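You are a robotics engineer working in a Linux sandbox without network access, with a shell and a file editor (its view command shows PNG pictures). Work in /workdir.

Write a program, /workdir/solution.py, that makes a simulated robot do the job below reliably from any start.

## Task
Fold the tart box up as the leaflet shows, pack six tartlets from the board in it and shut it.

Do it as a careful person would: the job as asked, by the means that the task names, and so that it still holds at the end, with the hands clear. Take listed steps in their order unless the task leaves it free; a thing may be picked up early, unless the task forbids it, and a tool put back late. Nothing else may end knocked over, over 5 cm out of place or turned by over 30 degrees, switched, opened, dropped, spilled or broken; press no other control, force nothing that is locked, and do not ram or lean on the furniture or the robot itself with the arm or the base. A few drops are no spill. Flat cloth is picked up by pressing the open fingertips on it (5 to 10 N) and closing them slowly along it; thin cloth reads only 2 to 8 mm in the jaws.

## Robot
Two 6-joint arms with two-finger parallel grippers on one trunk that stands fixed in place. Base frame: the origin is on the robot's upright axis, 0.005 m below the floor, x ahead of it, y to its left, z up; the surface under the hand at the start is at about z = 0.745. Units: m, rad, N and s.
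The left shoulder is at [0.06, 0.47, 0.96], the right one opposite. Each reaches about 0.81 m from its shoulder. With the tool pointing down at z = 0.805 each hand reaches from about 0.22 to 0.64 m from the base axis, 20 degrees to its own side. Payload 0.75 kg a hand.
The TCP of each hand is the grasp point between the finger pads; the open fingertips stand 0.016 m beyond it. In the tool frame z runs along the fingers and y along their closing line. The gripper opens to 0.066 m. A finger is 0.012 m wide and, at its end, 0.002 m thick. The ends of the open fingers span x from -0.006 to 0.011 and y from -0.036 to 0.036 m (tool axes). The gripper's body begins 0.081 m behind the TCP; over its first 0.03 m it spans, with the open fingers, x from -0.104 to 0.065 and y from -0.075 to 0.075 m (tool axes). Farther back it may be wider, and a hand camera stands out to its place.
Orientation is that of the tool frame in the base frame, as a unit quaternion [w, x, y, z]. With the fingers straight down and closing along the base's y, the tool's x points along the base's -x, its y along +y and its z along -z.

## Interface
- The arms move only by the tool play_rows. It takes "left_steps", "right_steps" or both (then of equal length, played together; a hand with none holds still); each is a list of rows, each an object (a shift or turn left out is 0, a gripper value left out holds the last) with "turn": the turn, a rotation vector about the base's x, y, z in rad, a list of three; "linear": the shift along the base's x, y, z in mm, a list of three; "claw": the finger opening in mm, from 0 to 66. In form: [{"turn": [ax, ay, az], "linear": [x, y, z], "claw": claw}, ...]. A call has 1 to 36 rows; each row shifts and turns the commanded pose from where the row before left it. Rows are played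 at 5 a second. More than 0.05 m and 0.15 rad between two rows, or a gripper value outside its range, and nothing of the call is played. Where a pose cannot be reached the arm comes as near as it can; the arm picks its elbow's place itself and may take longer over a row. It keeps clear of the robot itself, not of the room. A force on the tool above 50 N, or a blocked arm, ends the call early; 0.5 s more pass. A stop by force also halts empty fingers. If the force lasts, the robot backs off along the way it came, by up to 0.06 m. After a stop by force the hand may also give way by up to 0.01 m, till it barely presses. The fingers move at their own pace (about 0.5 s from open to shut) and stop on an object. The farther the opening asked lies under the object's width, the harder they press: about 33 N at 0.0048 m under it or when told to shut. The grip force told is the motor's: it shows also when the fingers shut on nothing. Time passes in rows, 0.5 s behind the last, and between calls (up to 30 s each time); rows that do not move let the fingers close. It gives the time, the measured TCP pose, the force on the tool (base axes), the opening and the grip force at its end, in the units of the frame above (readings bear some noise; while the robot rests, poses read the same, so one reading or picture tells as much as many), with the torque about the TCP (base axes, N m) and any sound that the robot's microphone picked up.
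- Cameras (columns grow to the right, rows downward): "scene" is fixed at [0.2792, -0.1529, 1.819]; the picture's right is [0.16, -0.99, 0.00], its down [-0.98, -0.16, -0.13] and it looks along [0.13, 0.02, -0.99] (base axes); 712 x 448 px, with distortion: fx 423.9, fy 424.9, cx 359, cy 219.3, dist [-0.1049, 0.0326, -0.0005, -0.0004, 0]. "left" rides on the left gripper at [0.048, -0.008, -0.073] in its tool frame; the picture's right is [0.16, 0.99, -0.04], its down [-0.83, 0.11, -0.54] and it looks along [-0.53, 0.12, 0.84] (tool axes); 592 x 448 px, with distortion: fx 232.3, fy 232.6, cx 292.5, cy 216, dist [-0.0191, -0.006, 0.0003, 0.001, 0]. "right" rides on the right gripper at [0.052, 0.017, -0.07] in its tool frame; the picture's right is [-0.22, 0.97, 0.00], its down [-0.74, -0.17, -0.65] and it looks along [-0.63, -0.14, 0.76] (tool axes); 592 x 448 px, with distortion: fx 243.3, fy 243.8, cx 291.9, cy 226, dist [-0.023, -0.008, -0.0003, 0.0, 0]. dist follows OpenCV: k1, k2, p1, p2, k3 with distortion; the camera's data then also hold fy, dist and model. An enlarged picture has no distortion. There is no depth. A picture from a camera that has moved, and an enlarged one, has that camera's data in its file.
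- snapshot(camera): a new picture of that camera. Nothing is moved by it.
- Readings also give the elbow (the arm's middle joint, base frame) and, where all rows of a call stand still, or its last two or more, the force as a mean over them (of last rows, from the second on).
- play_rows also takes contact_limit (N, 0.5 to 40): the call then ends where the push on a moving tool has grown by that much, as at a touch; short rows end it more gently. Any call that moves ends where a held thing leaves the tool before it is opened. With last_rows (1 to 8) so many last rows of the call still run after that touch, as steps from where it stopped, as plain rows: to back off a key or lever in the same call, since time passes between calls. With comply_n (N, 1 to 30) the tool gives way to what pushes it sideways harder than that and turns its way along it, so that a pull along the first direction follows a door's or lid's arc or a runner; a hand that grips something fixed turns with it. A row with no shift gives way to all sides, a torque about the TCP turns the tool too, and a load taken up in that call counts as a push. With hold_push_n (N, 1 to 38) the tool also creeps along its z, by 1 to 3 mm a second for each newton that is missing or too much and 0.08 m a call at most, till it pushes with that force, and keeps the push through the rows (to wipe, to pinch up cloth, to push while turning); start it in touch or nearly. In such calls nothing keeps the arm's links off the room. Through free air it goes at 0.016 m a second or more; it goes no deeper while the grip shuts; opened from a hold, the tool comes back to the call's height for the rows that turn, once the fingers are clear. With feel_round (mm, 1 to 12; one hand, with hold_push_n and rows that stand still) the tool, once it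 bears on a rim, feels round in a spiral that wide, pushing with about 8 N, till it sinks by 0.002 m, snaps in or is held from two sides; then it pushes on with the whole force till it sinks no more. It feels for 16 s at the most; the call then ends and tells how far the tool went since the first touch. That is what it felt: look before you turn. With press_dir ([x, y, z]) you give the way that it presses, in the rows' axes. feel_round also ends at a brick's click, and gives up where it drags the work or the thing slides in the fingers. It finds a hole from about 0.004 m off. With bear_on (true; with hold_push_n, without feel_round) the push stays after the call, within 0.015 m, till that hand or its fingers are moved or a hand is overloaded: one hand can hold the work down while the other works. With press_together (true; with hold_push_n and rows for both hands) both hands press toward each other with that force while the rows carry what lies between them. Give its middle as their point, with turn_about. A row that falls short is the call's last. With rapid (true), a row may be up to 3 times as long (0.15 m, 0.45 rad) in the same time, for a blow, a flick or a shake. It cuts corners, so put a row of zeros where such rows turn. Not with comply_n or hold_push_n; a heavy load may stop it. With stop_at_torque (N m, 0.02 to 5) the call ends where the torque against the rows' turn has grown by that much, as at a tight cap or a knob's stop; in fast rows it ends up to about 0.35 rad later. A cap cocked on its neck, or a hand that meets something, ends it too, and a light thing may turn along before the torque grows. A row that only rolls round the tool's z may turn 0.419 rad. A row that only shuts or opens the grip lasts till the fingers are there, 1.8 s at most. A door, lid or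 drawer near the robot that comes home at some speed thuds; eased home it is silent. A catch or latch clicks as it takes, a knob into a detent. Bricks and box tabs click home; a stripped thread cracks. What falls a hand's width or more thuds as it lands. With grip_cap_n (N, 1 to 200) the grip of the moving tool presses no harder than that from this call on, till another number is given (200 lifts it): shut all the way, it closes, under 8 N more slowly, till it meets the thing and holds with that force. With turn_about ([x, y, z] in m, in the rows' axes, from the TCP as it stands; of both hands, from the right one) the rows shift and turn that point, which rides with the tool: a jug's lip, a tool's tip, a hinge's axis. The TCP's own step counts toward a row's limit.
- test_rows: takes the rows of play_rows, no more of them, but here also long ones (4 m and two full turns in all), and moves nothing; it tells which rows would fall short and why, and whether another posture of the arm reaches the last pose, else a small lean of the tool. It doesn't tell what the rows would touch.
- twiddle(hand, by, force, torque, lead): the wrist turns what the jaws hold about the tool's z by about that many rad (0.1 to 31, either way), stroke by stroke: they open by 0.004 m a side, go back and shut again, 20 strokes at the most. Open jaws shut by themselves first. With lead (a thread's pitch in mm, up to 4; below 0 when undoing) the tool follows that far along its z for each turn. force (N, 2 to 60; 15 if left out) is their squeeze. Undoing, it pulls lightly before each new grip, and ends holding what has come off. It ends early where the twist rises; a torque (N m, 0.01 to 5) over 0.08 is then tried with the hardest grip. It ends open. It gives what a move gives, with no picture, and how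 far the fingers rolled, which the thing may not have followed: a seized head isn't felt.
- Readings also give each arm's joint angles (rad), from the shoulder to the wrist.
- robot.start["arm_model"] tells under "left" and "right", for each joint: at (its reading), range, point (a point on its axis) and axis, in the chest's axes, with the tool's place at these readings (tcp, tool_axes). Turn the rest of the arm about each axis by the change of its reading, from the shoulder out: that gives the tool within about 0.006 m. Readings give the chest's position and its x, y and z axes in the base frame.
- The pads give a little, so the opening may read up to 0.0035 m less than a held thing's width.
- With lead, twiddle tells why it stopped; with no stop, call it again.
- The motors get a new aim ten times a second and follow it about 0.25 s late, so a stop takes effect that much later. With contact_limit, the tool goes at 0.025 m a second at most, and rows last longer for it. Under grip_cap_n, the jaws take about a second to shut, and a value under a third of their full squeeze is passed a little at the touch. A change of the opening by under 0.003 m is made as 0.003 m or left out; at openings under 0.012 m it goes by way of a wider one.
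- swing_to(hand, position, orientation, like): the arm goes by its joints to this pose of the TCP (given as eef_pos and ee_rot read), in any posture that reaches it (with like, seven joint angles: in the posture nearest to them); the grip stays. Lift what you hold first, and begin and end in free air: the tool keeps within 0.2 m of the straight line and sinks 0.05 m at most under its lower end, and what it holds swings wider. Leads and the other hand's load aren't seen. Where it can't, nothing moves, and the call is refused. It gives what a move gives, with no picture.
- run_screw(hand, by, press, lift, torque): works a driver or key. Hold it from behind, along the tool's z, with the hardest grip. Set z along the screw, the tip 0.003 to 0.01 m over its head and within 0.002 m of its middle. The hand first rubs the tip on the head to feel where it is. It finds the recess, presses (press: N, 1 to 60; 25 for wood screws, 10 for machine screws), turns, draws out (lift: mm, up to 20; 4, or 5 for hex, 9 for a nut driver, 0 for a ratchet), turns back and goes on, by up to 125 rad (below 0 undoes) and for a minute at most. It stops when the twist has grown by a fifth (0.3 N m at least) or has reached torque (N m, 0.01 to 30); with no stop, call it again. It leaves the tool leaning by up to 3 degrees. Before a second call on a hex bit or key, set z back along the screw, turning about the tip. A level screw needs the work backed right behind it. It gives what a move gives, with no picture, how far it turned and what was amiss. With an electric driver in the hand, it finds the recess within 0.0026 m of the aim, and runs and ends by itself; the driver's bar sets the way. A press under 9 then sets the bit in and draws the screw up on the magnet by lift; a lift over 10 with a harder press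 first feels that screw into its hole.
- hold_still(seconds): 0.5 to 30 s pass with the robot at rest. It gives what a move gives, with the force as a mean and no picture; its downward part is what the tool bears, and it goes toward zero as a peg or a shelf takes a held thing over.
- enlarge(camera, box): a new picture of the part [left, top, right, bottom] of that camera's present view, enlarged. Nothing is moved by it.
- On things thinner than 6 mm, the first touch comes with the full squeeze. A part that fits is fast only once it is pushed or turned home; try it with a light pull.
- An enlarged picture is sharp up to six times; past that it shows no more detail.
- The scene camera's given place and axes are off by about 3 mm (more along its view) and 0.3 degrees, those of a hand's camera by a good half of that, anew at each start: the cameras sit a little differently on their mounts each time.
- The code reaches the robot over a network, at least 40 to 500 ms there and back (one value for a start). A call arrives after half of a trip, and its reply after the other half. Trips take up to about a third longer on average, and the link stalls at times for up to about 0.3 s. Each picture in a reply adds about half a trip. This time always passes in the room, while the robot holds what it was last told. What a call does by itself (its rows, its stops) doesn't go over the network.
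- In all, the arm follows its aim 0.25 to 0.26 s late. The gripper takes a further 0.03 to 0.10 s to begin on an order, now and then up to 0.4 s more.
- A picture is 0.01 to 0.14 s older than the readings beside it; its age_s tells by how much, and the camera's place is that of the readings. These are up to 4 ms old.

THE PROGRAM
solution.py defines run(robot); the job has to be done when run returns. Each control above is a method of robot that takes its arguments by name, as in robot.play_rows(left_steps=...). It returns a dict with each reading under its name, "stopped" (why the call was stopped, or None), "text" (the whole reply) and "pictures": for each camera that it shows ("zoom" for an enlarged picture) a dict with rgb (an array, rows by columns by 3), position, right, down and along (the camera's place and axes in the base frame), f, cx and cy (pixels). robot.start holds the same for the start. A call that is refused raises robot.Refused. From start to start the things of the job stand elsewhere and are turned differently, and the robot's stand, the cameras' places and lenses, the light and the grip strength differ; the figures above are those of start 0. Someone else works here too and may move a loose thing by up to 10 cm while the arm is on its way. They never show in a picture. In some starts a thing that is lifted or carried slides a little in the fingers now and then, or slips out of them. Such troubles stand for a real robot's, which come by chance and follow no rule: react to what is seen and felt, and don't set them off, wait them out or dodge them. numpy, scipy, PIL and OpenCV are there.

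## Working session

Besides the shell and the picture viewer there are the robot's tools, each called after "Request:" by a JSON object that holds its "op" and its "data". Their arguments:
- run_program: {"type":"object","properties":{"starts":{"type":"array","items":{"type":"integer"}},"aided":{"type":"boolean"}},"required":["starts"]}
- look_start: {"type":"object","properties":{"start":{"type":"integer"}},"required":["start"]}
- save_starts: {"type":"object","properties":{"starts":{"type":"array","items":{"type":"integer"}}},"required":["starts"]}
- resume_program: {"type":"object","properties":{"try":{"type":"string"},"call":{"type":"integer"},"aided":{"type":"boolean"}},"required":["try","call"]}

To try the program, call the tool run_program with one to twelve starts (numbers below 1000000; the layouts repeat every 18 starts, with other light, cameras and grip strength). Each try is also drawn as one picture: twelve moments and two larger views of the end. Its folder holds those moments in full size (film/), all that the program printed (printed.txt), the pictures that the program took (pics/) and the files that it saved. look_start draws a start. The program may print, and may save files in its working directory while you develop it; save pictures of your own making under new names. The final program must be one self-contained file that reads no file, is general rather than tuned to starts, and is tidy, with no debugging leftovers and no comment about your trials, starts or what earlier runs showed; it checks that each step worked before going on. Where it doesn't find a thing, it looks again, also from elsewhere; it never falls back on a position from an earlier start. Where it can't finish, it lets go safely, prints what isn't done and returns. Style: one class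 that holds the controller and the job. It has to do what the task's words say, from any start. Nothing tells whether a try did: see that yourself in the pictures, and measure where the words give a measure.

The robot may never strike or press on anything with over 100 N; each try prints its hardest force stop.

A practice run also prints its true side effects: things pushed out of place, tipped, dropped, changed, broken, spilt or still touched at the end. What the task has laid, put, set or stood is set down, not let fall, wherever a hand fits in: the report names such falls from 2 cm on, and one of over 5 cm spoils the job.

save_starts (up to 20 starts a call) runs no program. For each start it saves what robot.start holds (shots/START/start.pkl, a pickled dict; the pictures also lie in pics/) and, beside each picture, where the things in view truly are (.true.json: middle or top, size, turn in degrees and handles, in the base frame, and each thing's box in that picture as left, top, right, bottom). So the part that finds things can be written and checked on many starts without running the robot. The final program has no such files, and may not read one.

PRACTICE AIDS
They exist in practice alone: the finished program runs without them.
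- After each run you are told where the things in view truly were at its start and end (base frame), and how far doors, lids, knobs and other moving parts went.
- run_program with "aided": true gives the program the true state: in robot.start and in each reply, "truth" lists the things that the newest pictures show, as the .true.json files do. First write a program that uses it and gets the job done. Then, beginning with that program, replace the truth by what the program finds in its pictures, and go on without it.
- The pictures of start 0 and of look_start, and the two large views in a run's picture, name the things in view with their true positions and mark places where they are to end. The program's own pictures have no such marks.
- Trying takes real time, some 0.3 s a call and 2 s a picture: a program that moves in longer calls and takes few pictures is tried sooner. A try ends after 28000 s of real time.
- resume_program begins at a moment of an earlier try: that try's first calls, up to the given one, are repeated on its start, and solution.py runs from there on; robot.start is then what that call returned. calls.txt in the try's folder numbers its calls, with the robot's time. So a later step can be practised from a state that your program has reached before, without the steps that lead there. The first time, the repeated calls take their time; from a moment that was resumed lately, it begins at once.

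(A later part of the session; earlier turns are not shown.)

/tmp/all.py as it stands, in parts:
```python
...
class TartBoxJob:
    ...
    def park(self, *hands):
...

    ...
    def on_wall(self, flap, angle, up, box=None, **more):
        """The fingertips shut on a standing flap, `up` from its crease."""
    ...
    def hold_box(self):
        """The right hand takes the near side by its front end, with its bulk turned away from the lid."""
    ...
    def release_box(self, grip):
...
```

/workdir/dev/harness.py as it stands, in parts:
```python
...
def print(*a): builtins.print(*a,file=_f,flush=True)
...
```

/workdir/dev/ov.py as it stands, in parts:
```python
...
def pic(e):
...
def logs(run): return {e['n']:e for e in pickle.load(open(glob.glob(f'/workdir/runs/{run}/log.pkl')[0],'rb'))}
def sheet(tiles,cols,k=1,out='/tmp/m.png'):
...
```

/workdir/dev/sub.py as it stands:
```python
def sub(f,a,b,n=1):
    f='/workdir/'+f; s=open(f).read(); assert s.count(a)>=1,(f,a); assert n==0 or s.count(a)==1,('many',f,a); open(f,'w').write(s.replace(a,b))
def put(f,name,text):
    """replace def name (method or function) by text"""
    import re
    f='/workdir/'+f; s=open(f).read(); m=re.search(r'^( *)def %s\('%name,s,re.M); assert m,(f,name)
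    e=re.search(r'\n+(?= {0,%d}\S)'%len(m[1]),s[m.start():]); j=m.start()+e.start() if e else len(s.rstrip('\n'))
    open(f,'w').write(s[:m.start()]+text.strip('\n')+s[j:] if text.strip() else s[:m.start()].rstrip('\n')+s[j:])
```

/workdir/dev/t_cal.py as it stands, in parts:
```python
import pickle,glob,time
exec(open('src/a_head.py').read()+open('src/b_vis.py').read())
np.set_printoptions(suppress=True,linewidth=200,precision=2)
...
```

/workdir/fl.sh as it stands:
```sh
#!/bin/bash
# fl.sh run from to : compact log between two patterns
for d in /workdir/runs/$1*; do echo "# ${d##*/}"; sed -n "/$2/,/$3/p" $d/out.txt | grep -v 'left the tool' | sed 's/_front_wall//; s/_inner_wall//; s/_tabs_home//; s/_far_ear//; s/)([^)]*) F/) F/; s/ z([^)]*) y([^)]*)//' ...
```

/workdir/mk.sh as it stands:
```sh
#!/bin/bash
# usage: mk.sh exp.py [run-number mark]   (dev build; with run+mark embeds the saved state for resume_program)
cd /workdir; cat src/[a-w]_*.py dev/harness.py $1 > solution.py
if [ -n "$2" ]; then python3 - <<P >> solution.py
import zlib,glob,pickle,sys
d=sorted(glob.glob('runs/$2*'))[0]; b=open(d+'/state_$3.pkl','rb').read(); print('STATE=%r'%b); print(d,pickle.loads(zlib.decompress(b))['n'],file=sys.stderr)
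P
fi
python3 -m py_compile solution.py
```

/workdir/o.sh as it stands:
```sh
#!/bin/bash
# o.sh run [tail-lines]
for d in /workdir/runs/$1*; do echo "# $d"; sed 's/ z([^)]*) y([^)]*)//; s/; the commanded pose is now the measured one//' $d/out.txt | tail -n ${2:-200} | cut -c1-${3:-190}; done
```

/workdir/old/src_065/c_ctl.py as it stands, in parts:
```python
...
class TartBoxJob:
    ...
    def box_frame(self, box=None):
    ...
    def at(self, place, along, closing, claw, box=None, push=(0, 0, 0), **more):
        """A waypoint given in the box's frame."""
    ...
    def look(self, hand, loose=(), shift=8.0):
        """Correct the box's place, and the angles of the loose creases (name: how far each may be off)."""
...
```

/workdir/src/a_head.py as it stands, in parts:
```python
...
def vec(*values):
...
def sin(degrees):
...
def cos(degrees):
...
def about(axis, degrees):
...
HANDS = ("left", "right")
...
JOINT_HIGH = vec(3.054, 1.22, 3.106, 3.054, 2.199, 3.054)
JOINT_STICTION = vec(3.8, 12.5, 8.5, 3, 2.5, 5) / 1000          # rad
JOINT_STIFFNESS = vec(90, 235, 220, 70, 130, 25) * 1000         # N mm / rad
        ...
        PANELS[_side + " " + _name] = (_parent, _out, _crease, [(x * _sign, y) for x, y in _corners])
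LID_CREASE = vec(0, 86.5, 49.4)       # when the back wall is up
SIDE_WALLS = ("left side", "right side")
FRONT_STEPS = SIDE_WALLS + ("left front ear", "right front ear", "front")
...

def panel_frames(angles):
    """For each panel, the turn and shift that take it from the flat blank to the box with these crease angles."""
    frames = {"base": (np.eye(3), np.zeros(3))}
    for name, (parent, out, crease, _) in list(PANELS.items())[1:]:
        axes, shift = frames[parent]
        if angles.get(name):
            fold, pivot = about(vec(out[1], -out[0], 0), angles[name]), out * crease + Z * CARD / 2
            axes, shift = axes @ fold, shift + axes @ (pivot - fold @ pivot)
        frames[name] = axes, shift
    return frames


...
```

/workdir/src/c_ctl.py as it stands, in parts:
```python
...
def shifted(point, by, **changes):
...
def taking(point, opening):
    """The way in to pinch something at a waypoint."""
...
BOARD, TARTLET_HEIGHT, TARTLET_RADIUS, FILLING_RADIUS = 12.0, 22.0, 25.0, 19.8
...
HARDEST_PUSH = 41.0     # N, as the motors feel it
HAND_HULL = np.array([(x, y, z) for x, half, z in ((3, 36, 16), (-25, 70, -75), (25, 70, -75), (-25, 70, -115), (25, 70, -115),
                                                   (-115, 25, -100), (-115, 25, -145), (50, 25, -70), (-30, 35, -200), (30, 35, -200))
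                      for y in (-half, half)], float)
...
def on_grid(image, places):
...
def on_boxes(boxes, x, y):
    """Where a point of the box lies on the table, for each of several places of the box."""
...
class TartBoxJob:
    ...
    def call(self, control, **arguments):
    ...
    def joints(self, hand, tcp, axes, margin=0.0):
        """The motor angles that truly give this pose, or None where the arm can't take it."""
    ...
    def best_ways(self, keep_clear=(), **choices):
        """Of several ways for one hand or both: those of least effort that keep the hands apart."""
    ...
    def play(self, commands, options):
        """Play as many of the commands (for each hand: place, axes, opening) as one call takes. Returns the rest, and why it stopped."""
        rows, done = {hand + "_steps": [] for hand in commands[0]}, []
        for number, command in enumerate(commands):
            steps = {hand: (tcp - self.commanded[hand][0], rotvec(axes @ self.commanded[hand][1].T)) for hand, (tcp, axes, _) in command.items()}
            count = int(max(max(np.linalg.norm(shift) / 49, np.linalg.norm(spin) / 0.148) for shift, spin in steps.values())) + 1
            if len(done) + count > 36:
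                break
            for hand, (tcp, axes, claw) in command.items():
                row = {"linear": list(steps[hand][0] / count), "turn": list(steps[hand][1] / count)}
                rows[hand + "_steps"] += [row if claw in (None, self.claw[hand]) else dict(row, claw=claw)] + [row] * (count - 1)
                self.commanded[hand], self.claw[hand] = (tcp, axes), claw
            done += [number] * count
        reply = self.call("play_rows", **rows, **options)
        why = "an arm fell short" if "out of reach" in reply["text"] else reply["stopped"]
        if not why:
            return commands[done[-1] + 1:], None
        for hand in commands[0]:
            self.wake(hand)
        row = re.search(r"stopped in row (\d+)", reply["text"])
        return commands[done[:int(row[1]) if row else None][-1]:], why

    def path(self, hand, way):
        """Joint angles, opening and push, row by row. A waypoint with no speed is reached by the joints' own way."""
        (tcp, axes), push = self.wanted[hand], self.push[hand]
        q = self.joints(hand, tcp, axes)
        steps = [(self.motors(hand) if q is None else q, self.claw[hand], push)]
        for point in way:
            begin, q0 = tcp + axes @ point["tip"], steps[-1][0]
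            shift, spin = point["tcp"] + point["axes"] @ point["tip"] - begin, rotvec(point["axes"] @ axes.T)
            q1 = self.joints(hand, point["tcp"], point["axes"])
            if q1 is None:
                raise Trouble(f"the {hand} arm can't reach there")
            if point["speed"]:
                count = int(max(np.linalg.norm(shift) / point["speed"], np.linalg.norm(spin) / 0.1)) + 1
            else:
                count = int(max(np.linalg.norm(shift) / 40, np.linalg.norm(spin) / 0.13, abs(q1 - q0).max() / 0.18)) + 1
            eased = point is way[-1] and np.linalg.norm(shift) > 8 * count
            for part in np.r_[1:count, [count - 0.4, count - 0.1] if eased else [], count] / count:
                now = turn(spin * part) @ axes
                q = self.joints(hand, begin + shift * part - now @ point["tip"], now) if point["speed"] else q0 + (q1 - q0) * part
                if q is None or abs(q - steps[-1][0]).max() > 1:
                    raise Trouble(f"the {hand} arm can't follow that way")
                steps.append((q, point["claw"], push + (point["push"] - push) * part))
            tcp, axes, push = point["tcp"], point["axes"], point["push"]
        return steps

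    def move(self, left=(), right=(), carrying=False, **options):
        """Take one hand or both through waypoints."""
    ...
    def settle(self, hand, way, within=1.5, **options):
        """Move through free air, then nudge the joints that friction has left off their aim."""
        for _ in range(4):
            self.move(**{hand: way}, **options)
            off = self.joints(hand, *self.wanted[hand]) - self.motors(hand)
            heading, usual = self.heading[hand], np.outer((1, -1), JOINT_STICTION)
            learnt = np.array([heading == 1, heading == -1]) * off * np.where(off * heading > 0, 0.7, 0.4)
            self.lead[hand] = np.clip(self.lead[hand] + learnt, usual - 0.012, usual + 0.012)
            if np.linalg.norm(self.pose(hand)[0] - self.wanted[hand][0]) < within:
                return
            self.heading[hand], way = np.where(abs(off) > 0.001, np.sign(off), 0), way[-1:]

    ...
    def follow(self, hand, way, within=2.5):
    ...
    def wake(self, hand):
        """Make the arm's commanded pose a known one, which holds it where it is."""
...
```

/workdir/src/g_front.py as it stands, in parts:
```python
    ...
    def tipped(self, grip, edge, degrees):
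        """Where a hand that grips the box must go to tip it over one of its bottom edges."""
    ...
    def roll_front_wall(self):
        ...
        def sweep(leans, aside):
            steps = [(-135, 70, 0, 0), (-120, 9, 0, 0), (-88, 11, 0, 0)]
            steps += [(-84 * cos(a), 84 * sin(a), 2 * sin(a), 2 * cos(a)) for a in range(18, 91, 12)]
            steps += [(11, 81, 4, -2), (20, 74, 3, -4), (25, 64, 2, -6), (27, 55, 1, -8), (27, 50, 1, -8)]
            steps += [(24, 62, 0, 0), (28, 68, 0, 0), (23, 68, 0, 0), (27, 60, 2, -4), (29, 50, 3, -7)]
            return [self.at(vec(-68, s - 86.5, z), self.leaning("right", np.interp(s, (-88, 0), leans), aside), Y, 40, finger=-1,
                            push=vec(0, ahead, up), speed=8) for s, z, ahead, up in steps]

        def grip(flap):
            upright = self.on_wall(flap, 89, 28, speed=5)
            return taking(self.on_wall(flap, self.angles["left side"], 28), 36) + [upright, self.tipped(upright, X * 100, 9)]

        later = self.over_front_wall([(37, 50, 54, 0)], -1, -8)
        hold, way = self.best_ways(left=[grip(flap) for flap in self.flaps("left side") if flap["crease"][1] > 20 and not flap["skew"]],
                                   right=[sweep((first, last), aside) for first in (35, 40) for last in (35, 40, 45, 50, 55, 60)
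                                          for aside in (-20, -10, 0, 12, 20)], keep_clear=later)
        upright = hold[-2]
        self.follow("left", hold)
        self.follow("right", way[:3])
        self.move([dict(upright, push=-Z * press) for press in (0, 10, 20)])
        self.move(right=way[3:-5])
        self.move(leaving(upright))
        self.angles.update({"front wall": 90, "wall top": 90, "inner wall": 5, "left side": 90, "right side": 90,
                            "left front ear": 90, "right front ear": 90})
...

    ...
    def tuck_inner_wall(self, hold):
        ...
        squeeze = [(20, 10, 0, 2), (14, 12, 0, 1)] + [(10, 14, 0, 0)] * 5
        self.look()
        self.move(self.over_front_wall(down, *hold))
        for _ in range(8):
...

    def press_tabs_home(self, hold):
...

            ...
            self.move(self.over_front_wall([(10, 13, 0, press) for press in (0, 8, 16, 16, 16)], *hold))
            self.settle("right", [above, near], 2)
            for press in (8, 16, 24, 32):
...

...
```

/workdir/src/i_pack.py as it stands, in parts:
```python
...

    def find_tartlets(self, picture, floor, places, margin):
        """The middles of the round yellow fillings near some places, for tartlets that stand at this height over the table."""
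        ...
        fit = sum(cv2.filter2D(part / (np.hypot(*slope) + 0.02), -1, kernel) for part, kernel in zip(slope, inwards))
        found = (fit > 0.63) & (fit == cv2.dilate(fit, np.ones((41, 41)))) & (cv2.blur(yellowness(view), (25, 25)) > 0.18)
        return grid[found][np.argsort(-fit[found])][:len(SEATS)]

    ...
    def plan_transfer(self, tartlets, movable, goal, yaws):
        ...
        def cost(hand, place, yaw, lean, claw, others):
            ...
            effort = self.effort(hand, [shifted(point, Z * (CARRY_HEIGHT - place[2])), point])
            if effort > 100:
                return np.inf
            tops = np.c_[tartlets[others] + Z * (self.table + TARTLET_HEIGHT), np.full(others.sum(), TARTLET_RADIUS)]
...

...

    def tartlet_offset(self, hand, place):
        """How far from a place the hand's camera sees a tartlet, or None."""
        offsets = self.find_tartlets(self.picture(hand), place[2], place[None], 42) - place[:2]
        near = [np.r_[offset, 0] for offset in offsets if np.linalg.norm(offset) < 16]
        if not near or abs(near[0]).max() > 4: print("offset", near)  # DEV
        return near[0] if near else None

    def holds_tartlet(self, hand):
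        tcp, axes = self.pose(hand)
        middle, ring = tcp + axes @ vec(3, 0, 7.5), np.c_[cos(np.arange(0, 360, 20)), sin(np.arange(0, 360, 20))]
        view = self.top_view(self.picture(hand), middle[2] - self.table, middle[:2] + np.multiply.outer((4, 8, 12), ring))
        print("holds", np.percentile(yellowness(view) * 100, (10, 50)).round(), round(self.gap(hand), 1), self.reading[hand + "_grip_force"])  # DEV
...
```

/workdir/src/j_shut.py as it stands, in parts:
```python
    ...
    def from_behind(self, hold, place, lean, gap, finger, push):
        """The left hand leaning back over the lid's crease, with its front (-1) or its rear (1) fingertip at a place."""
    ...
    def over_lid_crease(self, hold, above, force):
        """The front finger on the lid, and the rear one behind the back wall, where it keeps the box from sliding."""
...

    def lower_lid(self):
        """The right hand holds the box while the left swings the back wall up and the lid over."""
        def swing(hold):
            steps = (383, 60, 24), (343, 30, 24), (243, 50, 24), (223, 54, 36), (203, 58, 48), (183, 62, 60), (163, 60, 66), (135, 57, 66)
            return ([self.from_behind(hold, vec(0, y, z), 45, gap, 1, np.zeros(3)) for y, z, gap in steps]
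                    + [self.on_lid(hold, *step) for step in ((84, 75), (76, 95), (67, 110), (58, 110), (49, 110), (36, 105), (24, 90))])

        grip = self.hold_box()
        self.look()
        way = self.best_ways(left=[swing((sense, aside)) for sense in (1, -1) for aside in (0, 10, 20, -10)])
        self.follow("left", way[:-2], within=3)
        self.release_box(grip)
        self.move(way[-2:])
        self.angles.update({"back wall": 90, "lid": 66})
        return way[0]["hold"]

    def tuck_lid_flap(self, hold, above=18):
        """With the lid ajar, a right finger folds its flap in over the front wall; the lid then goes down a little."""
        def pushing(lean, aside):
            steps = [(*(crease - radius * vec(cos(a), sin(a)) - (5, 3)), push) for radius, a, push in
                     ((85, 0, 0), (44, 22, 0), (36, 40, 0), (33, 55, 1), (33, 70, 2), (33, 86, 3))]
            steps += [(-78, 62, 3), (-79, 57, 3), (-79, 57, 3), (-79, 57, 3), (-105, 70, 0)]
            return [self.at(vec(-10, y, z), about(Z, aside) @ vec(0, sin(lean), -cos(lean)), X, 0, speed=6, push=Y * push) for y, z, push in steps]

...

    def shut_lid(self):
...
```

View /workdir/runs/097_start6/film.png

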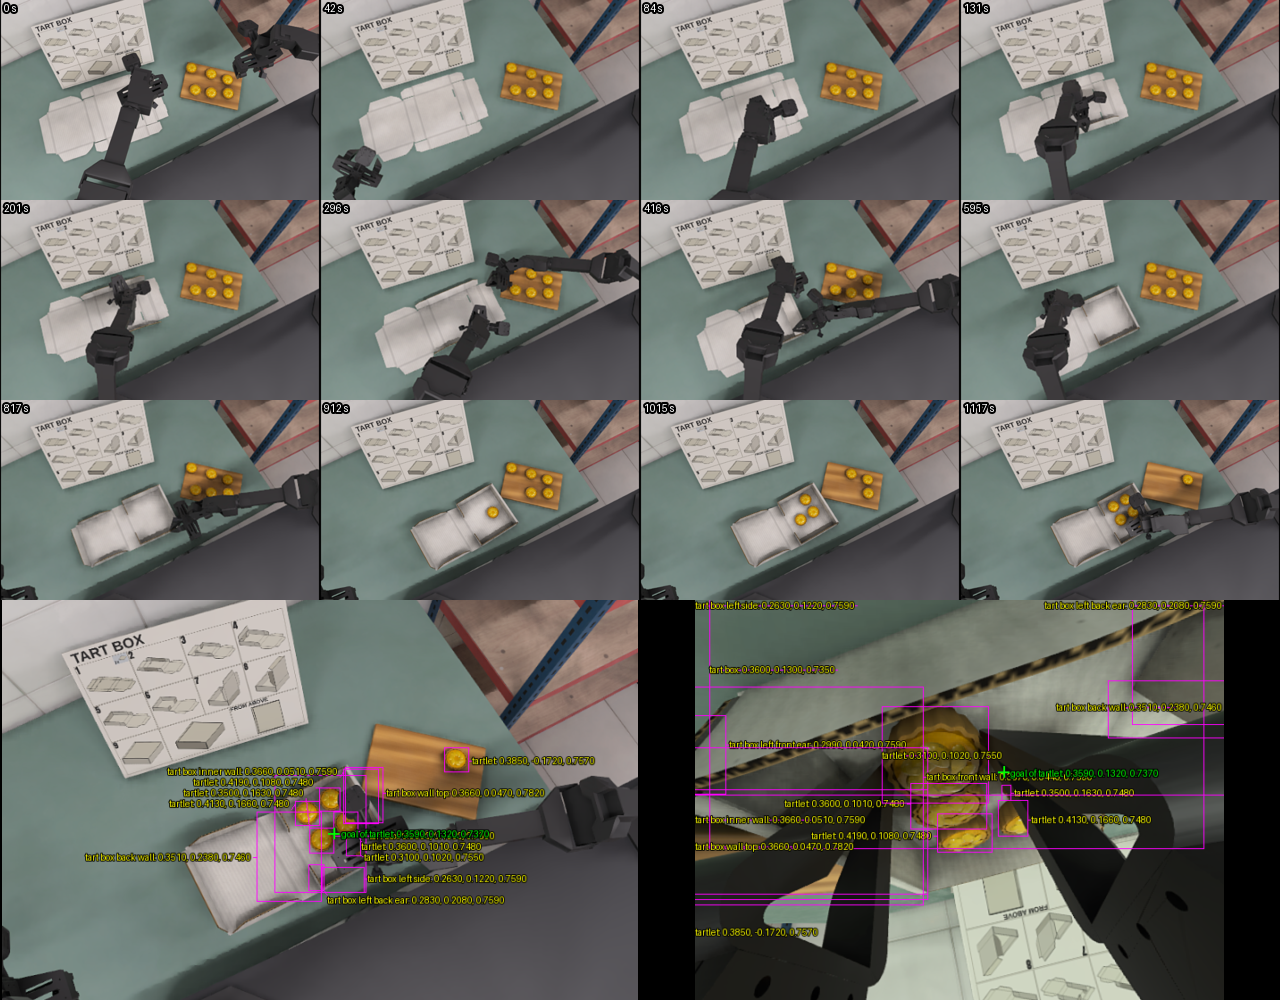

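```bash
cd /workdir && cat > /tmp/e.py <<'E'
exec(open('dev/sub.py').read())
# controller
sub('src/c_ctl.py','''((3, 36, 16), (-25, 70, -75), (25, 70, -75), (-25, 70, -115), (25, 70, -115),
                                                   (-115, 25, -100), (-115, 25, -145), (50, 25, -70), (-30, 35, -200), (30, 35, -200))''',
'''((3, 36, 16), (-18, 22, -38), (24, 22, -38), (-25, 70, -75), (25, 70, -75), (-25, 70, -115),
                                                   (25, 70, -115), (-115, 25, -100), (-115, 25, -145), (50, 25, -70), (-30, 35, -200), (30, 35, -200))''')
sub('src/c_ctl.py','''        why = "an arm fell short" if "out of reach" in reply["text"] else reply["stopped"]
        if not why:
            return commands[done[-1] + 1:], None
        for hand in commands[0]:
            self.wake(hand)
        row = re.search(r"stopped in row (\\d+)", reply["text"])
        return commands[done[:int(row[1]) if row else None][-1]:], why
''','''        if reply["stopped"] or "out of reach" in reply["text"]:
            for hand in commands[0]:
                self.wake(hand)
        if not reply["stopped"]:
            return commands[done[-1] + 1:], None
        row = re.search(r"stopped in row (\\d+)", reply["text"])
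        return commands[done[:int(row[1]) if row else None][-1]:], reply["stopped"]
''')
sub('src/c_ctl.py','''        q = self.joints(hand, tcp, axes)
        steps = [''','''        q = self.joints(hand, tcp, axes, -JOINT_GIVE)
        steps = [''')
sub('src/c_ctl.py','q1 = self.joints(hand, point["tcp"], point["axes"])','q1 = self.joints(hand, point["tcp"], point["axes"], -JOINT_GIVE)')
sub('src/c_ctl.py','now @ point["tip"], now) if','now @ point["tip"], now, -JOINT_GIVE) if')
sub('src/c_ctl.py','off = self.joints(hand, *self.wanted[hand]) -','off = self.joints(hand, *self.wanted[hand], -JOINT_GIVE) -')
sub('src/a_head.py','JOINT_STICTION =','JOINT_GIVE = 0.05                                               # how far past these a joint may stray\nJOINT_STICTION =')
# front
sub('src/g_front.py','self.settle("right", [above, near], 2)','self.settle("right", [dict(above, speed=0), near], 2)')
sub('src/g_front.py','''            steps = [(-135, 70, 0, 0), (-120, 9, 0, 0), (-88, 11, 0, 0)]''','''            steps = [(back - 135, 70, 0, 0), (back - 120, 9, 0, 0), (-88, 11, 0, 0)]''')
sub('src/g_front.py','''            return taking(self.on_wall(flap, self.angles["left side"], 28), 36) + [upright, self.tipped(upright, X * 100, 9)]

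''','''            tipped = self.tipped(upright, X * 100, 9)
            return taking(self.on_wall(flap, self.angles["left side"], 28), 36) + [upright, tipped, shifted(tipped, self.box_frame()[1] @ Y * back)]

        # Where the finger has no room to come down before the blank, the box draws back for it.
        back = next((by for by in (0, 16) if all(on_grid(self.heights, on_boxes(self.box[None], x, y + by)) <= top
                                                 for x in (-80, -56) for y, top in ((-215, 0), (-240, BOARD)))), 30)
''')
sub('src/g_front.py','''        upright = hold[-2]
''','''        upright, tipped = hold[-3:-1]
''')
sub('src/g_front.py','self.move([dict(upright, push=-Z * press) for press in (0, 10, 20)])','self.move([tipped] + [dict(upright, push=-Z * press) for press in (0, 10, 20)])')
# packing
sub('src/i_pack.py','def find_tartlets(self, picture, floor, places, margin):','def find_tartlets(self, picture, floor, places, margin, least_fit=0.63):')
sub('src/i_pack.py','(fit > 0.63)','(fit > least_fit)')
put('src/i_pack.py','tartlet_offset','''
    def tartlet_offset(self, hand, place):
        """How far from a place the hand's camera sees a tartlet, or None. A poor view only tells that it is there."""
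        picture = self.picture(hand)
        for least_fit, trust in ((0.63, 1), (0.45, 0)):
            for offset in self.find_tartlets(picture, place[2], place[None], 42, least_fit) - place[:2]:
                if np.linalg.norm(offset) < 16:
                    return trust * np.r_[offset, 0]
        print("offset none")  # DEV
        return None
''')
sub('src/i_pack.py','''            if effort > 100:
''','''            if effort > 100 or self.joints(hand, point["tcp"], point["axes"], JOINT_GIVE) is None:
''')
sub('src/i_pack.py','''        self.look()
        self.map_table''','''        self.look({"back wall": 4, "lid": 4})
        self.map_table''')
# shutting
put('src/j_shut.py','on_lid','''
    def on_lid(self, hold, above, span, gap=58, finger=-1):
        """One fingertip `span` from the crease on the lid, which is `above` degrees from shut; the other one just clear of it."""
        normal = vec(0, sin(above), cos(above))
        place = LID_CREASE + np.cross(X, normal) * span + normal * 2.6
        return self.from_behind(hold, place, min(above + 8 * finger, 45), gap, finger, -normal * 200 / span)
''')
put('src/j_shut.py','lower_lid','''
    def lower_lid(self):
        """The right hand holds the box while the left swings the back wall up and the lid over.

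        The fingers then step back along the lid; sliding, they would drag the box along.
        """
        def swing(hold):
            steps = (383, 60, 24), (343, 30, 24), (243, 50, 24), (223, 54, 36), (203, 58, 48), (183, 62, 60), (163, 60, 66), (135, 57, 66)
            return ([self.from_behind(hold, vec(0, y, z), 45, gap, 1, np.zeros(3)) for y, z, gap in steps]
                    + [self.on_lid(hold, *step) for step in ((84, 75), (76, 95), (67, 110), (58, 110), (49, 110), (36, 110), (AJAR, 110))])

        grip = self.hold_box()
        self.look()
        way = self.best_ways(left=[swing((sense, aside)) for sense in (1, -1) for aside in (0, 10, 20, -10)])
        hold = way[0]["hold"]
        self.follow("left", way[:-2], within=3)
        self.release_box(grip)
        self.move(way[-2:])
        self.angles.update({"back wall": 90, "lid": 90 - AJAR})
        self.look(LID_ANGLES)
        self.move([self.on_lid(hold, AJAR, 50, gap, 1) for gap in range(58, 1, -4)] + [self.on_lid(hold, AJAR, 54, gap) for gap in range(2, 67, 4)])
        return hold
''')
put('src/j_shut.py','tuck_lid_flap','''
    def tuck_lid_flap(self, hold):
        """With the lid ajar, a right finger folds its flap in over the front wall; then both go down together."""
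        def pushing(lean, aside):
            crease = LID_CREASE[1:] + 162.7 * vec(-cos(above), sin(above))
            steps = [(*(crease - radius * vec(cos(a), sin(a)) - (5, 3)), push) for radius, a, push in
                     ((85, 0, 0), (50, 12, 0), (38, 32, 0), (35, 50, 1), (35, 65, 2), (35, 80, 3))]
            steps += [(y, z, 3) for y, z in np.linspace(steps[-1][:2], (-79, 57), 5)[1:]] + [(-79, 57, 3)] * 3 + [(-105, 70, 0)]
            return [self.at(vec(-10, y, max(z, 57)), about(Z, aside) @ vec(0, sin(lean), -cos(lean)), X, 0, speed=10, push=Y * push)
                    for y, z, push in steps]

        aim = AJAR
        self.look(LID_ANGLES)
        for _ in range(4):
            self.move([self.over_lid_crease(hold, aim, 4)] * 2)
            self.angles.update({"back wall": 90, "lid": 90 - AJAR})
            self.look(LID_ANGLES)
            above = 180 - self.angles["back wall"] - self.angles["lid"]
            if abs(above - AJAR) < 3:
                break
            aim -= 0.7 * np.clip(above - AJAR, -8, 8)
        way = self.best_ways(right=[pushing(lean, aside) for lean in (25, 32, 40) for aside in (0, -15, -30)])
        self.follow("right", way[:6])
        self.move([self.over_lid_crease(hold, aim - above + a, 4 + k / 2) for k, a in enumerate([*np.linspace(above, 15, 5)[1:], 12, 9, 7])], way[6:-1])
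        self.move(right=way[-1:])
        self.angles.update({"back wall": 90, "lid": 81, "lid flap": 80})
        self.move(right=[shifted(way[-1], self.box_frame()[1] @ vec(0, -40, 40))])
        self.look({**LID_ANGLES, "lid flap": 25}, ["right"])
''')
sub('src/a_head.py','SIDE_WALLS =','AJAR = 22.0                           # degrees from shut, at which the lid\'s flap clears the front wall\nLID_ANGLES = {"back wall": 3, "lid": 6, "lid flap": 8}\nSIDE_WALLS =')
E
python3 /tmp/e.py && cat > dev/x2.py <<'E'
def exp(g):
    SPLIT.update(shut_lid=2)
    g.shut_lid(); g.call('hold_still',seconds=10); g.look()
E
./mk.sh dev/x2.py 097_start0 packed
```

```text
runs/097_start0 467
```

Request:
{"op": "resume_program", "data": {"try": "097_start0", "call": 467, "aided": true}}

```text
start 0: the program ran to its end; ended at 1268 s after 21 calls; force stops 0; side effects: tart box lid is still touched; tart box flap is still touched; picture: runs/098_start0/film.png
truly, at the start (base frame, m): tart box middle [0.489, 0.026, 0.746], turned 1.0 degrees; tartlet middle [0.425, -0.313, 0.768], turned 105.0 degrees; tart box inside top [0.489, 0.028, 0.748], turned 1.0 degrees; tartlet middle [0.349, -0.245, 0.768], turned 62.0 degrees; tartlet middle [0.51, -0.229, 0.768], turned 155.0 degrees; tartlet middle [0.356, -0.321, 0.768], turned 125.0 degrees; tartlet middle [0.518, -0.314, 0.768], turned 135.0 degrees; tartlet middle [0.426, -0.248, 0.768], turned 60.0 degrees; tart box left side middle [0.369, 0.024, 0.746], turned to 0.0 degrees (shut 90.0, open 0.0); tart box left front ear middle [0.372, -0.089, 0.746], turned to -0.0 degrees (shut 90.0, open 0.0); board middle [0.438, -0.294, 0.751], turned 87.0 degrees; tart box left back ear middle [0.366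, 0.133, 0.746], turned to 0.0 degrees (shut 90.0, open 0.0); tart box front wall middle [0.491, -0.084, 0.746], turned to -0.0 degrees (shut 90.0, open 0.0); tart box wall top middle [0.492, -0.111, 0.746], turned to -0.0 degrees (shut 90.0, open 0.0); tart box back wall middle [0.486, 0.137, 0.746], turned to -0.0 degrees (shut 90.0, open 0.0); tart box inner wall middle [0.493, -0.137, 0.746], turned to 0.0 degrees (shut 90.0, open 0.0)
truly, at the end (base frame, m): tart box middle [0.394, -0.144, 0.746], turned -18.0 degrees; tartlet middle [0.385, -0.168, 0.759], turned 106.0 degrees; tartlet middle [0.406, -0.104, 0.759], turned 42.0 degrees; tartlet middle [0.438, -0.189, 0.759], turned 102.0 degrees; tartlet middle [0.451, -0.127, 0.759], turned 137.0 degrees; tartlet middle [0.332, -0.149, 0.759], turned 42.0 degrees; tartlet middle [0.356, -0.087, 0.759], turned 43.0 degrees; tart box back wall middle [0.421, -0.062, 0.77], turned to 90.5 degrees (shut 90.0, open 0.0); tart box left front ear middle [0.304, -0.202, 0.77], turned to 89.6 degrees (shut 90.0, open 0.0); tart box left lid wing middle [0.31, -0.108, 0.831], turned to 93.7 degrees (shut 90.0, open 0.0); tart box lid middle [0.4, -0.123, 0.844], turned to 51.4 degrees (shut 90.0, open 0.0); tart box left side middle [0.302, -0.114, 0.77], turned to 89.7 degrees (shut 90.0, open 0.0); tart box left back ear middle [0.353, -0.043, 0.77], turned to 90.0 degrees (shut 90.0, open 0.0); tart box right back ear middle [0.486, -0.087, 0.77], turned to 90.0 degrees (shut 90.0, open 0.0); tart box wall top middle [0.368, -0.223, 0.794], turned to 82.4 degrees (shut 90.0, open 0.0); tart box inner wall middle [0.369, -0.22, 0.771], turned to 96.6 degrees (shut 90.0, open 0.0)
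truly, parts that move: tart box left side turns from 90 (shut) to 0 (open) degrees: 0 at the start, 0 to 135.8 on the way, 89.7 at the end; tart box left front ear turns from 90 (shut) to 0 (open) degrees: -0 at the start, -2.7 to 147.5 on the way, 89.6 at the end; tart box left back ear turns from 90 (shut) to 0 (open) degrees: 0 at the start, -2.7 to 90 on the way, 90 at the end; tart box front wall turns from 90 (shut) to 0 (open) degrees: -0 at the start, -1.8 to 90.5 on the way, 89.4 at the end; tart box wall top turns from 90 (shut) to 0 (open) degrees: -0 at the start, -0.1 to 97.8 on the way, 82.4 at the end; tart box back wall turns from 90 (shut) to 0 (open) degrees: -0 at the start, -1.6 to 90.5 on the way, 90.5 at the end; tart box inner wall turns from 90 (shut) to 0 (open) degrees: 0 at the start, 0 to 109.6 on the way, 96.6 at the end; tart box left lid wing turns from 90 (shut) to 0 (open) degrees: 0 at the start, 0 to 171.7 on the way, 93.7 at the end
```

```bash
cd /workdir && ./o.sh 098
```

```text
# /workdir/runs/098_start0
471 look (1 -2 -1)  175/137 box=(0 2 1)
476 lower_lid: L(1.9 17.0 134.0)(2.2 61.8 94.3) F(-6 7 0) g57.8/0 box=0 bw=90 l=40 lf=60
478 lower_lid: L(1.3 -16.3 94.4)(1.5 41.7 79.4) F(-6 8 1) g58.0/0 box=(1 -6 -1) l=66 rbe=90
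479 look (-0 -6 -1) bw~90 l~66 lf~58 196/17 box=0
481 lower_lid: L(-0.9 35.5 71.8)(-0.7 101.2 54.3) F(6 -6 -0) g66.0/0 box=(0 -27 -0) bw=86 l=58 rbe=89
482 look (-2 -15 -1) bw~88 l~56 lf~60 65/216 box=(3 -12 0)
483 tuck_lid_flap: L(2.8 94.8 31.6)(3.2 38.8 70.2) F(-1 3 6) g66.0/0 box=(2 -19 -3) bw=90 l=56 rbe=90
484 look (1 -19 -3) bw~91 l~56 lf~57 170/28 box=0
485 tuck_lid_flap: L(10.5 97.7 38.5)(11.1 41.9 71.4) F(-6 10 8) g62.8/0 box=(8 -16 -5) l=53
486 look (6 -16 -5) bw~91 l~52 lf~62 162/32 box=0
487 tuck_lid_flap: L(13.6 99.8 43.8)(14.5 41.5 72.5) F(-7 10 10) g63.0/0 box=(9 -16 -6) l=51
488 look (8 -16 -7) bw~91 l~51 lf~65 149/25 box=0
TROUBLE the left arm can't reach there ['run', 'exp', 'shut_lid', 'tuck_lid_flap', 'move', 'move1', 'move', 'path']
== mark end 488 t=1268
```

```bash
cd /workdir && ./fl.sh 097_start0 'mark packed' 'mark end' | head -14; ./fl.sh 097_start3 'mark packed' 'mark end' | head -14; ./fl.sh 094 'lower\|shut' 'mark end' | head -30
```

```text
# 097_start0
== mark packed 467 t=1216
470 look (-0 -3 -2)  184/152 box=(0 2 0) ls=91
475 lower_lid: L(1.0 16.0 133.7) F(-5 6 2) g65.7/0 box=0 bw=90 l=40 lf=60
477 lower_lid: L(-1.6 1.1 90.1) F(-5 7 2) g65.9/0 box=(-1 -2 0) l=64 rbe=90
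478 look (-1 -2 0) l~65 lf~61 176/30 box=0
479 tuck_lid_flap: L(-0.8 34.2 73.2) F(4 -6 -0) g65.9/1 box=(2 29 0) l=74
480 tuck_lid_flap: L(7.0 87.1 52.9) F(2 -2 10) g65.0/0 box=(8 17 0) l=84
481 look (8 17 -0) l~84 lf~53 160/17 box=0
482 tuck_lid_flap: L(0.9 80.0 53.3) F(3 -5 7) g64.6/0 box=(2 7 0) lbe=89 bw=87 l=86 rbe=89
483 look (2 7 -0) l~87 lf~52 159/22 box=0
484 tuck_lid_flap: L(1.6 80.3 53.4) F(4 -4 8) g64.6/0 box=(3 8 0)
485 look (3 8 0) l~87 lf~52 158/24 box=0
486 tuck_lid_flap: L(-0.5 79.3 53.6) F(3 -5 8) g64.4/0 box=(1 6 0)
# 097_start3
== mark packed 388 t=974
391 look (-2 -1 -0)  171/124 box=(2 1 -1)
396 lower_lid: L(-0.4 18.1 133.7) F(-5 7 1) g65.8/0 l=40 lf=67 bw=91
398 lower_lid: L(-2.8 2.8 89.9) F(-6 6 2) g65.8/1 l=65 bw=90 rbe=90
399 look (1 1 -0) l~66 lf~66 145/36 box=0
400 tuck_lid_flap: L(-4.2 34.9 70.6) F(5 -8 0) g66.0/1 llw=92 lbe=89 l=76 bw=85 rlw=93 rbe=89
401 tuck_lid_flap: L(-3.1 92.8 33.2) F(5 -5 1) g63.3/0 box=(-1 2 -0) l=77 lf=66 bw=87
402 look (-2 2 0) l~74 lf~67 170/15 box=0
403 tuck_lid_flap: L(-1.8 92.6 33.5) F(5 -7 -2) g63.3/1 l=76 bw=85
404 look (-0 0 -0) l~72 lf~66 174/19 
405 tuck_lid_flap: L(-1.9 92.8 33.0) F(5 -6 -2) g63.3/1 l=74
406 look (0 -0 0) l~71 lf~65 176/20 
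409 tuck_lid_flap: R(-10.0 -76.0 57.8) F(-4 -6 1) g0.0/24 l=73 lf=92
# 094_start1
429 shut_lid: L(2.6 242.8 50.1) F(-0 2 -3) g24.5/0 rF(-3 -3 22) box=(2 2 -0) iw=93 wt=86 l=0 bw=38
430 shut_lid: L(3.6 222.7 54.7) F(-2 1 -3) g35.3/0 rF(-3 -3 21) lf=70 l=1 bw=45
431 shut_lid: L(2.6 203.7 58.8) F(-0 3 -4) g47.3/0 rF(-1 -2 21) lf=74 l=2 bw=53
432 shut_lid: L(3.8 182.1 64.9) F(-5 4 1) g58.3/0 rF(-3 -3 21) l=4 bw=63
433 shut_lid: L(3.1 163.4 59.6) F(-4 5 2) g64.2/0 rF(-3 -3 21) bw=73
434 shut_lid: L(4.1 135.3 56.5) F(-5 5 2) g64.2/0 rF(-3 -3 21) l=5 bw=88
435 shut_lid: L(8.5 117.6 49.7) F(-4 7 2) g64.0/0 rF(-2 -1 21) l=20 bw=91 rbe=92
436 shut_lid: L(10.4 98.2 38.2) F(-6 11 8) g64.0/0 rF(-2 -3 20) box=(3 1 -1) l=45 lbe=96 rbe=96
437 lower: L(10.2 97.1 37.9) F(-4 12 10) g64.0/0 rF(-2 -3 19) lbe=100 rbe=100
439 lower: L(4.1 91.6 35.3) F(-4 6 5) g64.4/1 box=(0 -7 2) l=56 lbe=101
440 lower: L(4.5 91.3 35.4) F(-3 3 4) g61.7/1 lf=77 l=66 lbe=100
441 look (-1 -8 2) l~66 lf~74 286/51 box=0
444 shut_lid: lF(-1 4 4) R(-11.4 -83.4 80.2) F(-5 -5 2) g0.0/24 lf=87 l=68 lbe=94 rbe=94
445 shut_lid: lF(-4 5 5) R(-11.1 -72.5 75.3) F(-4 -5 2) g0.0/24 lf=110 bw=90 rbe=92
446 shut_lid: lF(-3 6 4) R(-10.5 -71.1 69.9) F(-4 -5 3) g0.0/24 lf=112
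447 shut_lid: lF(-3 5 3) R(-11.5 -69.5 57.3) F(0 -0 2) g0.0/23 l=70
448 lower: L(6.9 94.4 35.3) F(-3 8 8) g61.7/0 rF(1 0 -0) box=(2 -5 -1) lf=122 l=72 bw=91
449 lower: L(7.0 93.0 38.0) F(-5 10 15) g58.7/0 rF(0 -3 -1) l=75
450 lower: L(7.5 93.7 40.9) F(-6 13 19) g58.3/0 rF(0 -4 -2) box=(2 -6 -1) lf=120 l=77
451 shut_lid: lF(-0 2 8) R(-10.5 -104.5 70.0) F(5 3 -3) g0.0/23 box=(1 -6 -1) lf=88 l=92 bw=90
452 lower: L(6.6 94.6 33.9) F(-3 7 11) g58.9/0 rbe=93
453 lower: L(6.5 94.1 34.4) F(-2 7 3) g58.5/0 
454 shut_lid: L(2.3 99.0 40.9) F(4 -9 -3) g58.7/0 
455 shut_lid: L(0.7 105.4 87.7) F(-0 -0 -4) g58.7/0 
457 look (-0 -6 -1) l~93 207/135 box=(2 1 -0)
459 look (-0 -0 -0)  191/137 
== mark end 459 t=1031
```

```bash
cd /workdir && ./fl.sh 097_start3 '406 look' 'mark end' 200| head -14; cat > /tmp/a.py <<'E'
exec(open('dev/ov.py').read())
L=logs('097_start3'); ks=[n for n in L if n>=406]; print([(n,L[n]['pic']['camera']) for n in ks])
sheet([cv2.resize(pic(L[n])['rgb'],(500,400)) for n in ks[:3]],3)
E
python3 /tmp/a.py
```

```text
# 097_start3
406 look (0 -0 0) l~71 lf~65 176/20 
409 tuck_lid_flap: R(-10.0 -76.0 57.8) F(-4 -6 1) g0.0/24 l=73 lf=92
410 tuck_lid_flap: L(-0.7 91.0 40.5) F(-5 9 14) g63.3/0 R(-9.3 -81.5 52.5) F(2 -1 -2) g0.0/24 box=(3 -1 -1) lbe=90 l=69 lf=95 bw=90
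411 tuck_lid_flap: R(-9.5 -108.7 67.2) F(5 3 -5) g0.0/24 l=74 lf=39 bw=89 rbe=90
412 tuck_lid_flap: R(-10.7 -69.7 118.1) F(-4 -5 0) g0.0/24 box=(2 -1 -1) lbe=89 l=84 lf=6 bw=86 rbe=89
414 look (1 -0 1) l~84 lf~2 134/103 box=0
415 shut_lid: L(0.8 110.5 88.5) F(1 -0 -4) g60.2/0 box=(1 4 -1) l=73 lf=10 bw=85
417 look (-1 -0 -2) l~78 64/173 box=(2 4 1)
== mark shut 417 t=1033
== mark end 417 t=1033
[(406, 'scene'), (413, 'scene'), (414, 'right'), (417, 'scene')]
```

View /tmp/m.png

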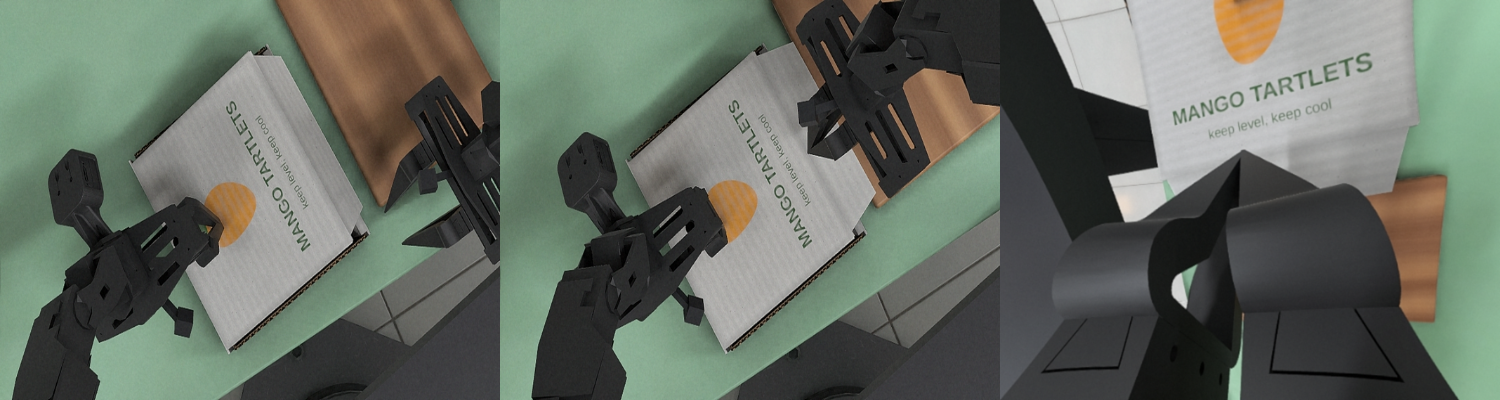

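```bash
cd /workdir
cp src/j_shut.py old/j_shut_098.py; cat > src/j_shut.py <<'E'

    # ---- Shutting

    def lengthwise(self, hold, place, lean, gap=0.0, finger=0, push=(0, 0), speed=10):
        """The front (-1) or rear (1) fingertip at a place (y, z) over the box's middle line, the hand leaning backwards."""
        sense, aside = hold
        along = (-Y * sin(lean) - Z * cos(lean)) * cos(aside) + X * sin(aside)
        return dict(self.at(vec(0, *place), along, (Y * cos(lean) - Z * sin(lean)) * sense, gap, finger=finger * sense, speed=speed,
                            push=vec(0, *push)), hold=hold, lean=lean)

    def lower_lid(self):
        """The right hand holds the box while the left swings the back wall up and the lid over."""
        def swing(hold):
            under = (383, 60, 24), (343, 30, 24), (243, 50, 24), (223, 54, 36), (203, 58, 48), (183, 62, 60), (163, 60, 66), (135, 57, 66)
            over = (84, 75, 50), (76, 95, 30), (67, 110, 10), (58, 110, 0), (49, 110, 0), (38, 110, 0), (28, 110, 0)
            return ([self.lengthwise(hold, (y, z), 45, gap, 1) for y, z, gap in under]
                    + [self.lengthwise(hold, on_lid(above, span), 45, gap, -1, -2 * vec(sin(above), cos(above))) for above, span, gap in over])

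        grip = self.hold_box()
        self.look()
        way = self.best_ways(left=[swing((sense, aside)) for sense in (1, -1) for aside in (0, 10, 20, -10)])
        self.follow("left", way[:-2], within=3)
        self.release_box(grip)
        self.move(way[-2:])
        self.angles.update({"back wall": 90, "lid": 62})
        self.look(LID_ANGLES)
        return way[0]["hold"]

    def tuck_lid_flap(self, behind):
        """The right hand takes the lid over by its front crease and folds the flap in, while the left backs the box."""
        def right(place, push=0.0):
            return self.lengthwise(hold, place, lean, gap, -1, (push, -2), speed=4)

        def left(push=0.0):
            return self.lengthwise(behind, (94, 28), 10, push=(-push, 0), speed=4)

        flap = self.angles["lid flap"] + 4
        way = self.best_ways(right=[
            [self.lengthwise((sense, aside), on_lid_flap(above, flap), -lean, 30 / (sin(lean) + 0.3 * cos(lean)) - 2, -1) for above in (45, 36, 28, 21)]
            for sense in (1, -1) for aside in (0, 12, 24) for lean in (25, 32, 39)])
        hold, lean, gap = (way[0][key] for key in ("hold", "lean", "claw"))
        self.follow("right", way)
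        self.move([self.lengthwise(behind, place, tilt) for place, tilt in (((10, 120), 45), ((112, 75), 25), ((106, 28), 10))] + [left()])
        self.angles["lid"] = 69
        self.look(LID_ANGLES)  # DEV
        steps = list(zip(np.linspace(flap, 108, 8), np.linspace(0, 7, 8)))
        self.move([left(push) for _, push in steps], [right(on_lid_flap(20, angle), push) for angle, push in steps])
        self.angles["lid flap"] = 108
        self.look(LID_ANGLES)
        self.move(right=[right(place, 7) for place in ((-71, 72), (-72, 64), (-74, 56))])
        self.move([left(push) for push in (5, 3, 1, 0)], [right((y, 56), push) for y, push in ((-77, 5), (-80, 2), (-84, 0), (-90, 0))])
        self.angles.update({"lid": 80, "lid flap": 90})
        self.look({**LID_ANGLES, "lid flap": 25})
        return hold, lean

    def shut_lid(self):
        behind = self.lower_lid()
        hold, lean = self.tuck_lid_flap(behind)
        self.move(right=[self.lengthwise(hold, on_lid(above, 144), lean, 46, 1, (0, -push), speed=4)
                         for above, push in ((9, 2), (9, 2), (0, 5), (-1, 5), (-1, 5), (-1, 5), (0, 0), (8, 0))])
        self.move([self.lengthwise(behind, place, 10) for place in ((108, 30), (112, 80))])
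        self.angles.update({"lid": 90, "lid flap": 90})
        self.park(*HANDS)
        self.look({"lid": 5})
E
cat > /tmp/e.py <<'E'
exec(open('dev/sub.py').read())
sub('src/a_head.py','''AJAR = 22.0                           # degrees from shut, at which the lid's flap clears the front wall
''','')
sub('src/a_head.py','''LID_CREASE = vec(0, 86.5, 49.4)       # when the back wall is up
''','')
sub('src/a_head.py','''def panel_frames(''','''def on_lid(above, span):
    """A fingertip's y and z on the lid, `span` from its crease, when it is `above` degrees from shut."""
    return vec(86.5, 49.4) + span * vec(-cos(above), sin(above)) + 2.6 * vec(sin(above), cos(above))


def on_lid_flap(above, folded):
    return on_lid(above, 162.7) - on_lid(above, 0) + on_lid(above - folded, 26)


def panel_frames(''')
E
python3 /tmp/e.py; cat > dev/x2.py <<'E'
def exp(g):
    SPLIT.update(shut_lid=2,tuck_lid_flap=2)
    g.shut_lid(); g.call('hold_still',seconds=10); g.look()
E
./mk.sh dev/x2.py 097_start0 packed
```

```text
runs/097_start0 467
```

Request:
{"op": "resume_program", "data": {"try": "097_start0", "call": 467, "aided": true}}

```text
start 0: the program ran to its end; ended at 1302 s after 32 calls; force stops 0; side effects: none; picture: runs/099_start0/film.png
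truly, at the start (base frame, m): tart box middle [0.489, 0.026, 0.746], turned 1.0 degrees; tartlet middle [0.425, -0.313, 0.768], turned 105.0 degrees; tart box inside top [0.489, 0.028, 0.748], turned 1.0 degrees; tartlet middle [0.349, -0.245, 0.768], turned 62.0 degrees; tartlet middle [0.51, -0.229, 0.768], turned 155.0 degrees; tartlet middle [0.356, -0.321, 0.768], turned 125.0 degrees; tartlet middle [0.518, -0.314, 0.768], turned 135.0 degrees; tartlet middle [0.426, -0.248, 0.768], turned 60.0 degrees; tart box left side middle [0.369, 0.024, 0.746], turned to 0.0 degrees (shut 90.0, open 0.0); tart box left front ear middle [0.372, -0.089, 0.746], turned to -0.0 degrees (shut 90.0, open 0.0); board middle [0.438, -0.294, 0.751], turned 87.0 degrees; tart box left back ear middle [0.366, 0.133, 0.746], turned to 0.0 degrees (shut 90.0, open 0.0); tart box front wall middle [0.491, -0.084, 0.746], turned to -0.0 degrees (shut 90.0, open 0.0); tart box wall top middle [0.492, -0.111, 0.746], turned to -0.0 degrees (shut 90.0, open 0.0); tart box back wall middle [0.486, 0.137, 0.746], turned to -0.0 degrees (shut 90.0, open 0.0); tart box inner wall middle [0.493, -0.137, 0.746], turned to 0.0 degrees (shut 90.0, open 0.0)
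truly, at the end (base frame, m): tart box middle [0.387, -0.079, 0.746], turned -5.0 degrees; tartlet middle [0.384, -0.109, 0.759], turned 119.0 degrees; tart box inside top [0.388, -0.077, 0.748], turned -5.0 degrees; tartlet middle [0.389, -0.045, 0.759], turned 56.0 degrees; tartlet middle [0.441, -0.117, 0.759], turned 116.0 degrees; tartlet middle [0.439, -0.055, 0.759], turned 150.0 degrees; tartlet middle [0.328, -0.102, 0.759], turned 56.0 degrees; tartlet middle [0.337, -0.037, 0.759], turned 56.0 degrees; board middle [0.438, -0.294, 0.751], turned 87.0 degrees; tart box wall top middle [0.38, -0.162, 0.794], turned to 86.3 degrees (shut 90.0, open 0.0); tart box front wall middle [0.379, -0.165, 0.77], turned to 89.4 degrees (shut 90.0, open 0.0); tart box inner wall middle [0.38, -0.158, 0.771], turned to 92.8 degrees (shut 90.0, open 0.0)
truly, parts that move: tart box left side turns from 90 (shut) to 0 (open) degrees: 0 at the start, 0 to 91.1 on the way, 90.4 at the end; tart box left front ear turns from 90 (shut) to 0 (open) degrees: -0 at the start, -0 to -0 on the way, -0 at the end; tart box left back ear turns from 90 (shut) to 0 (open) degrees: 0 at the start, 0 to 90.1 on the way, 89.4 at the end; tart box front wall turns from 90 (shut) to 0 (open) degrees: -0 at the start, -0 to 90.6 on the way, 89.4 at the end; tart box wall top turns from 90 (shut) to 0 (open) degrees: -0 at the start, -0 to 86.3 on the way, 86.3 at the end; tart box back wall turns from 90 (shut) to 0 (open) degrees: -0 at the start, -0 to 90.5 on the way, 86.1 at the end; tart box inner wall turns from 90 (shut) to 0 (open) degrees: 0 at the start, 0 to 97 on the way, 92.8 at the end; tart box right side turns from 90 (shut) to 0 (open) degrees: 89.8 at the start, 89.8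 to 89.8 on the way, 89.8 at the end
```

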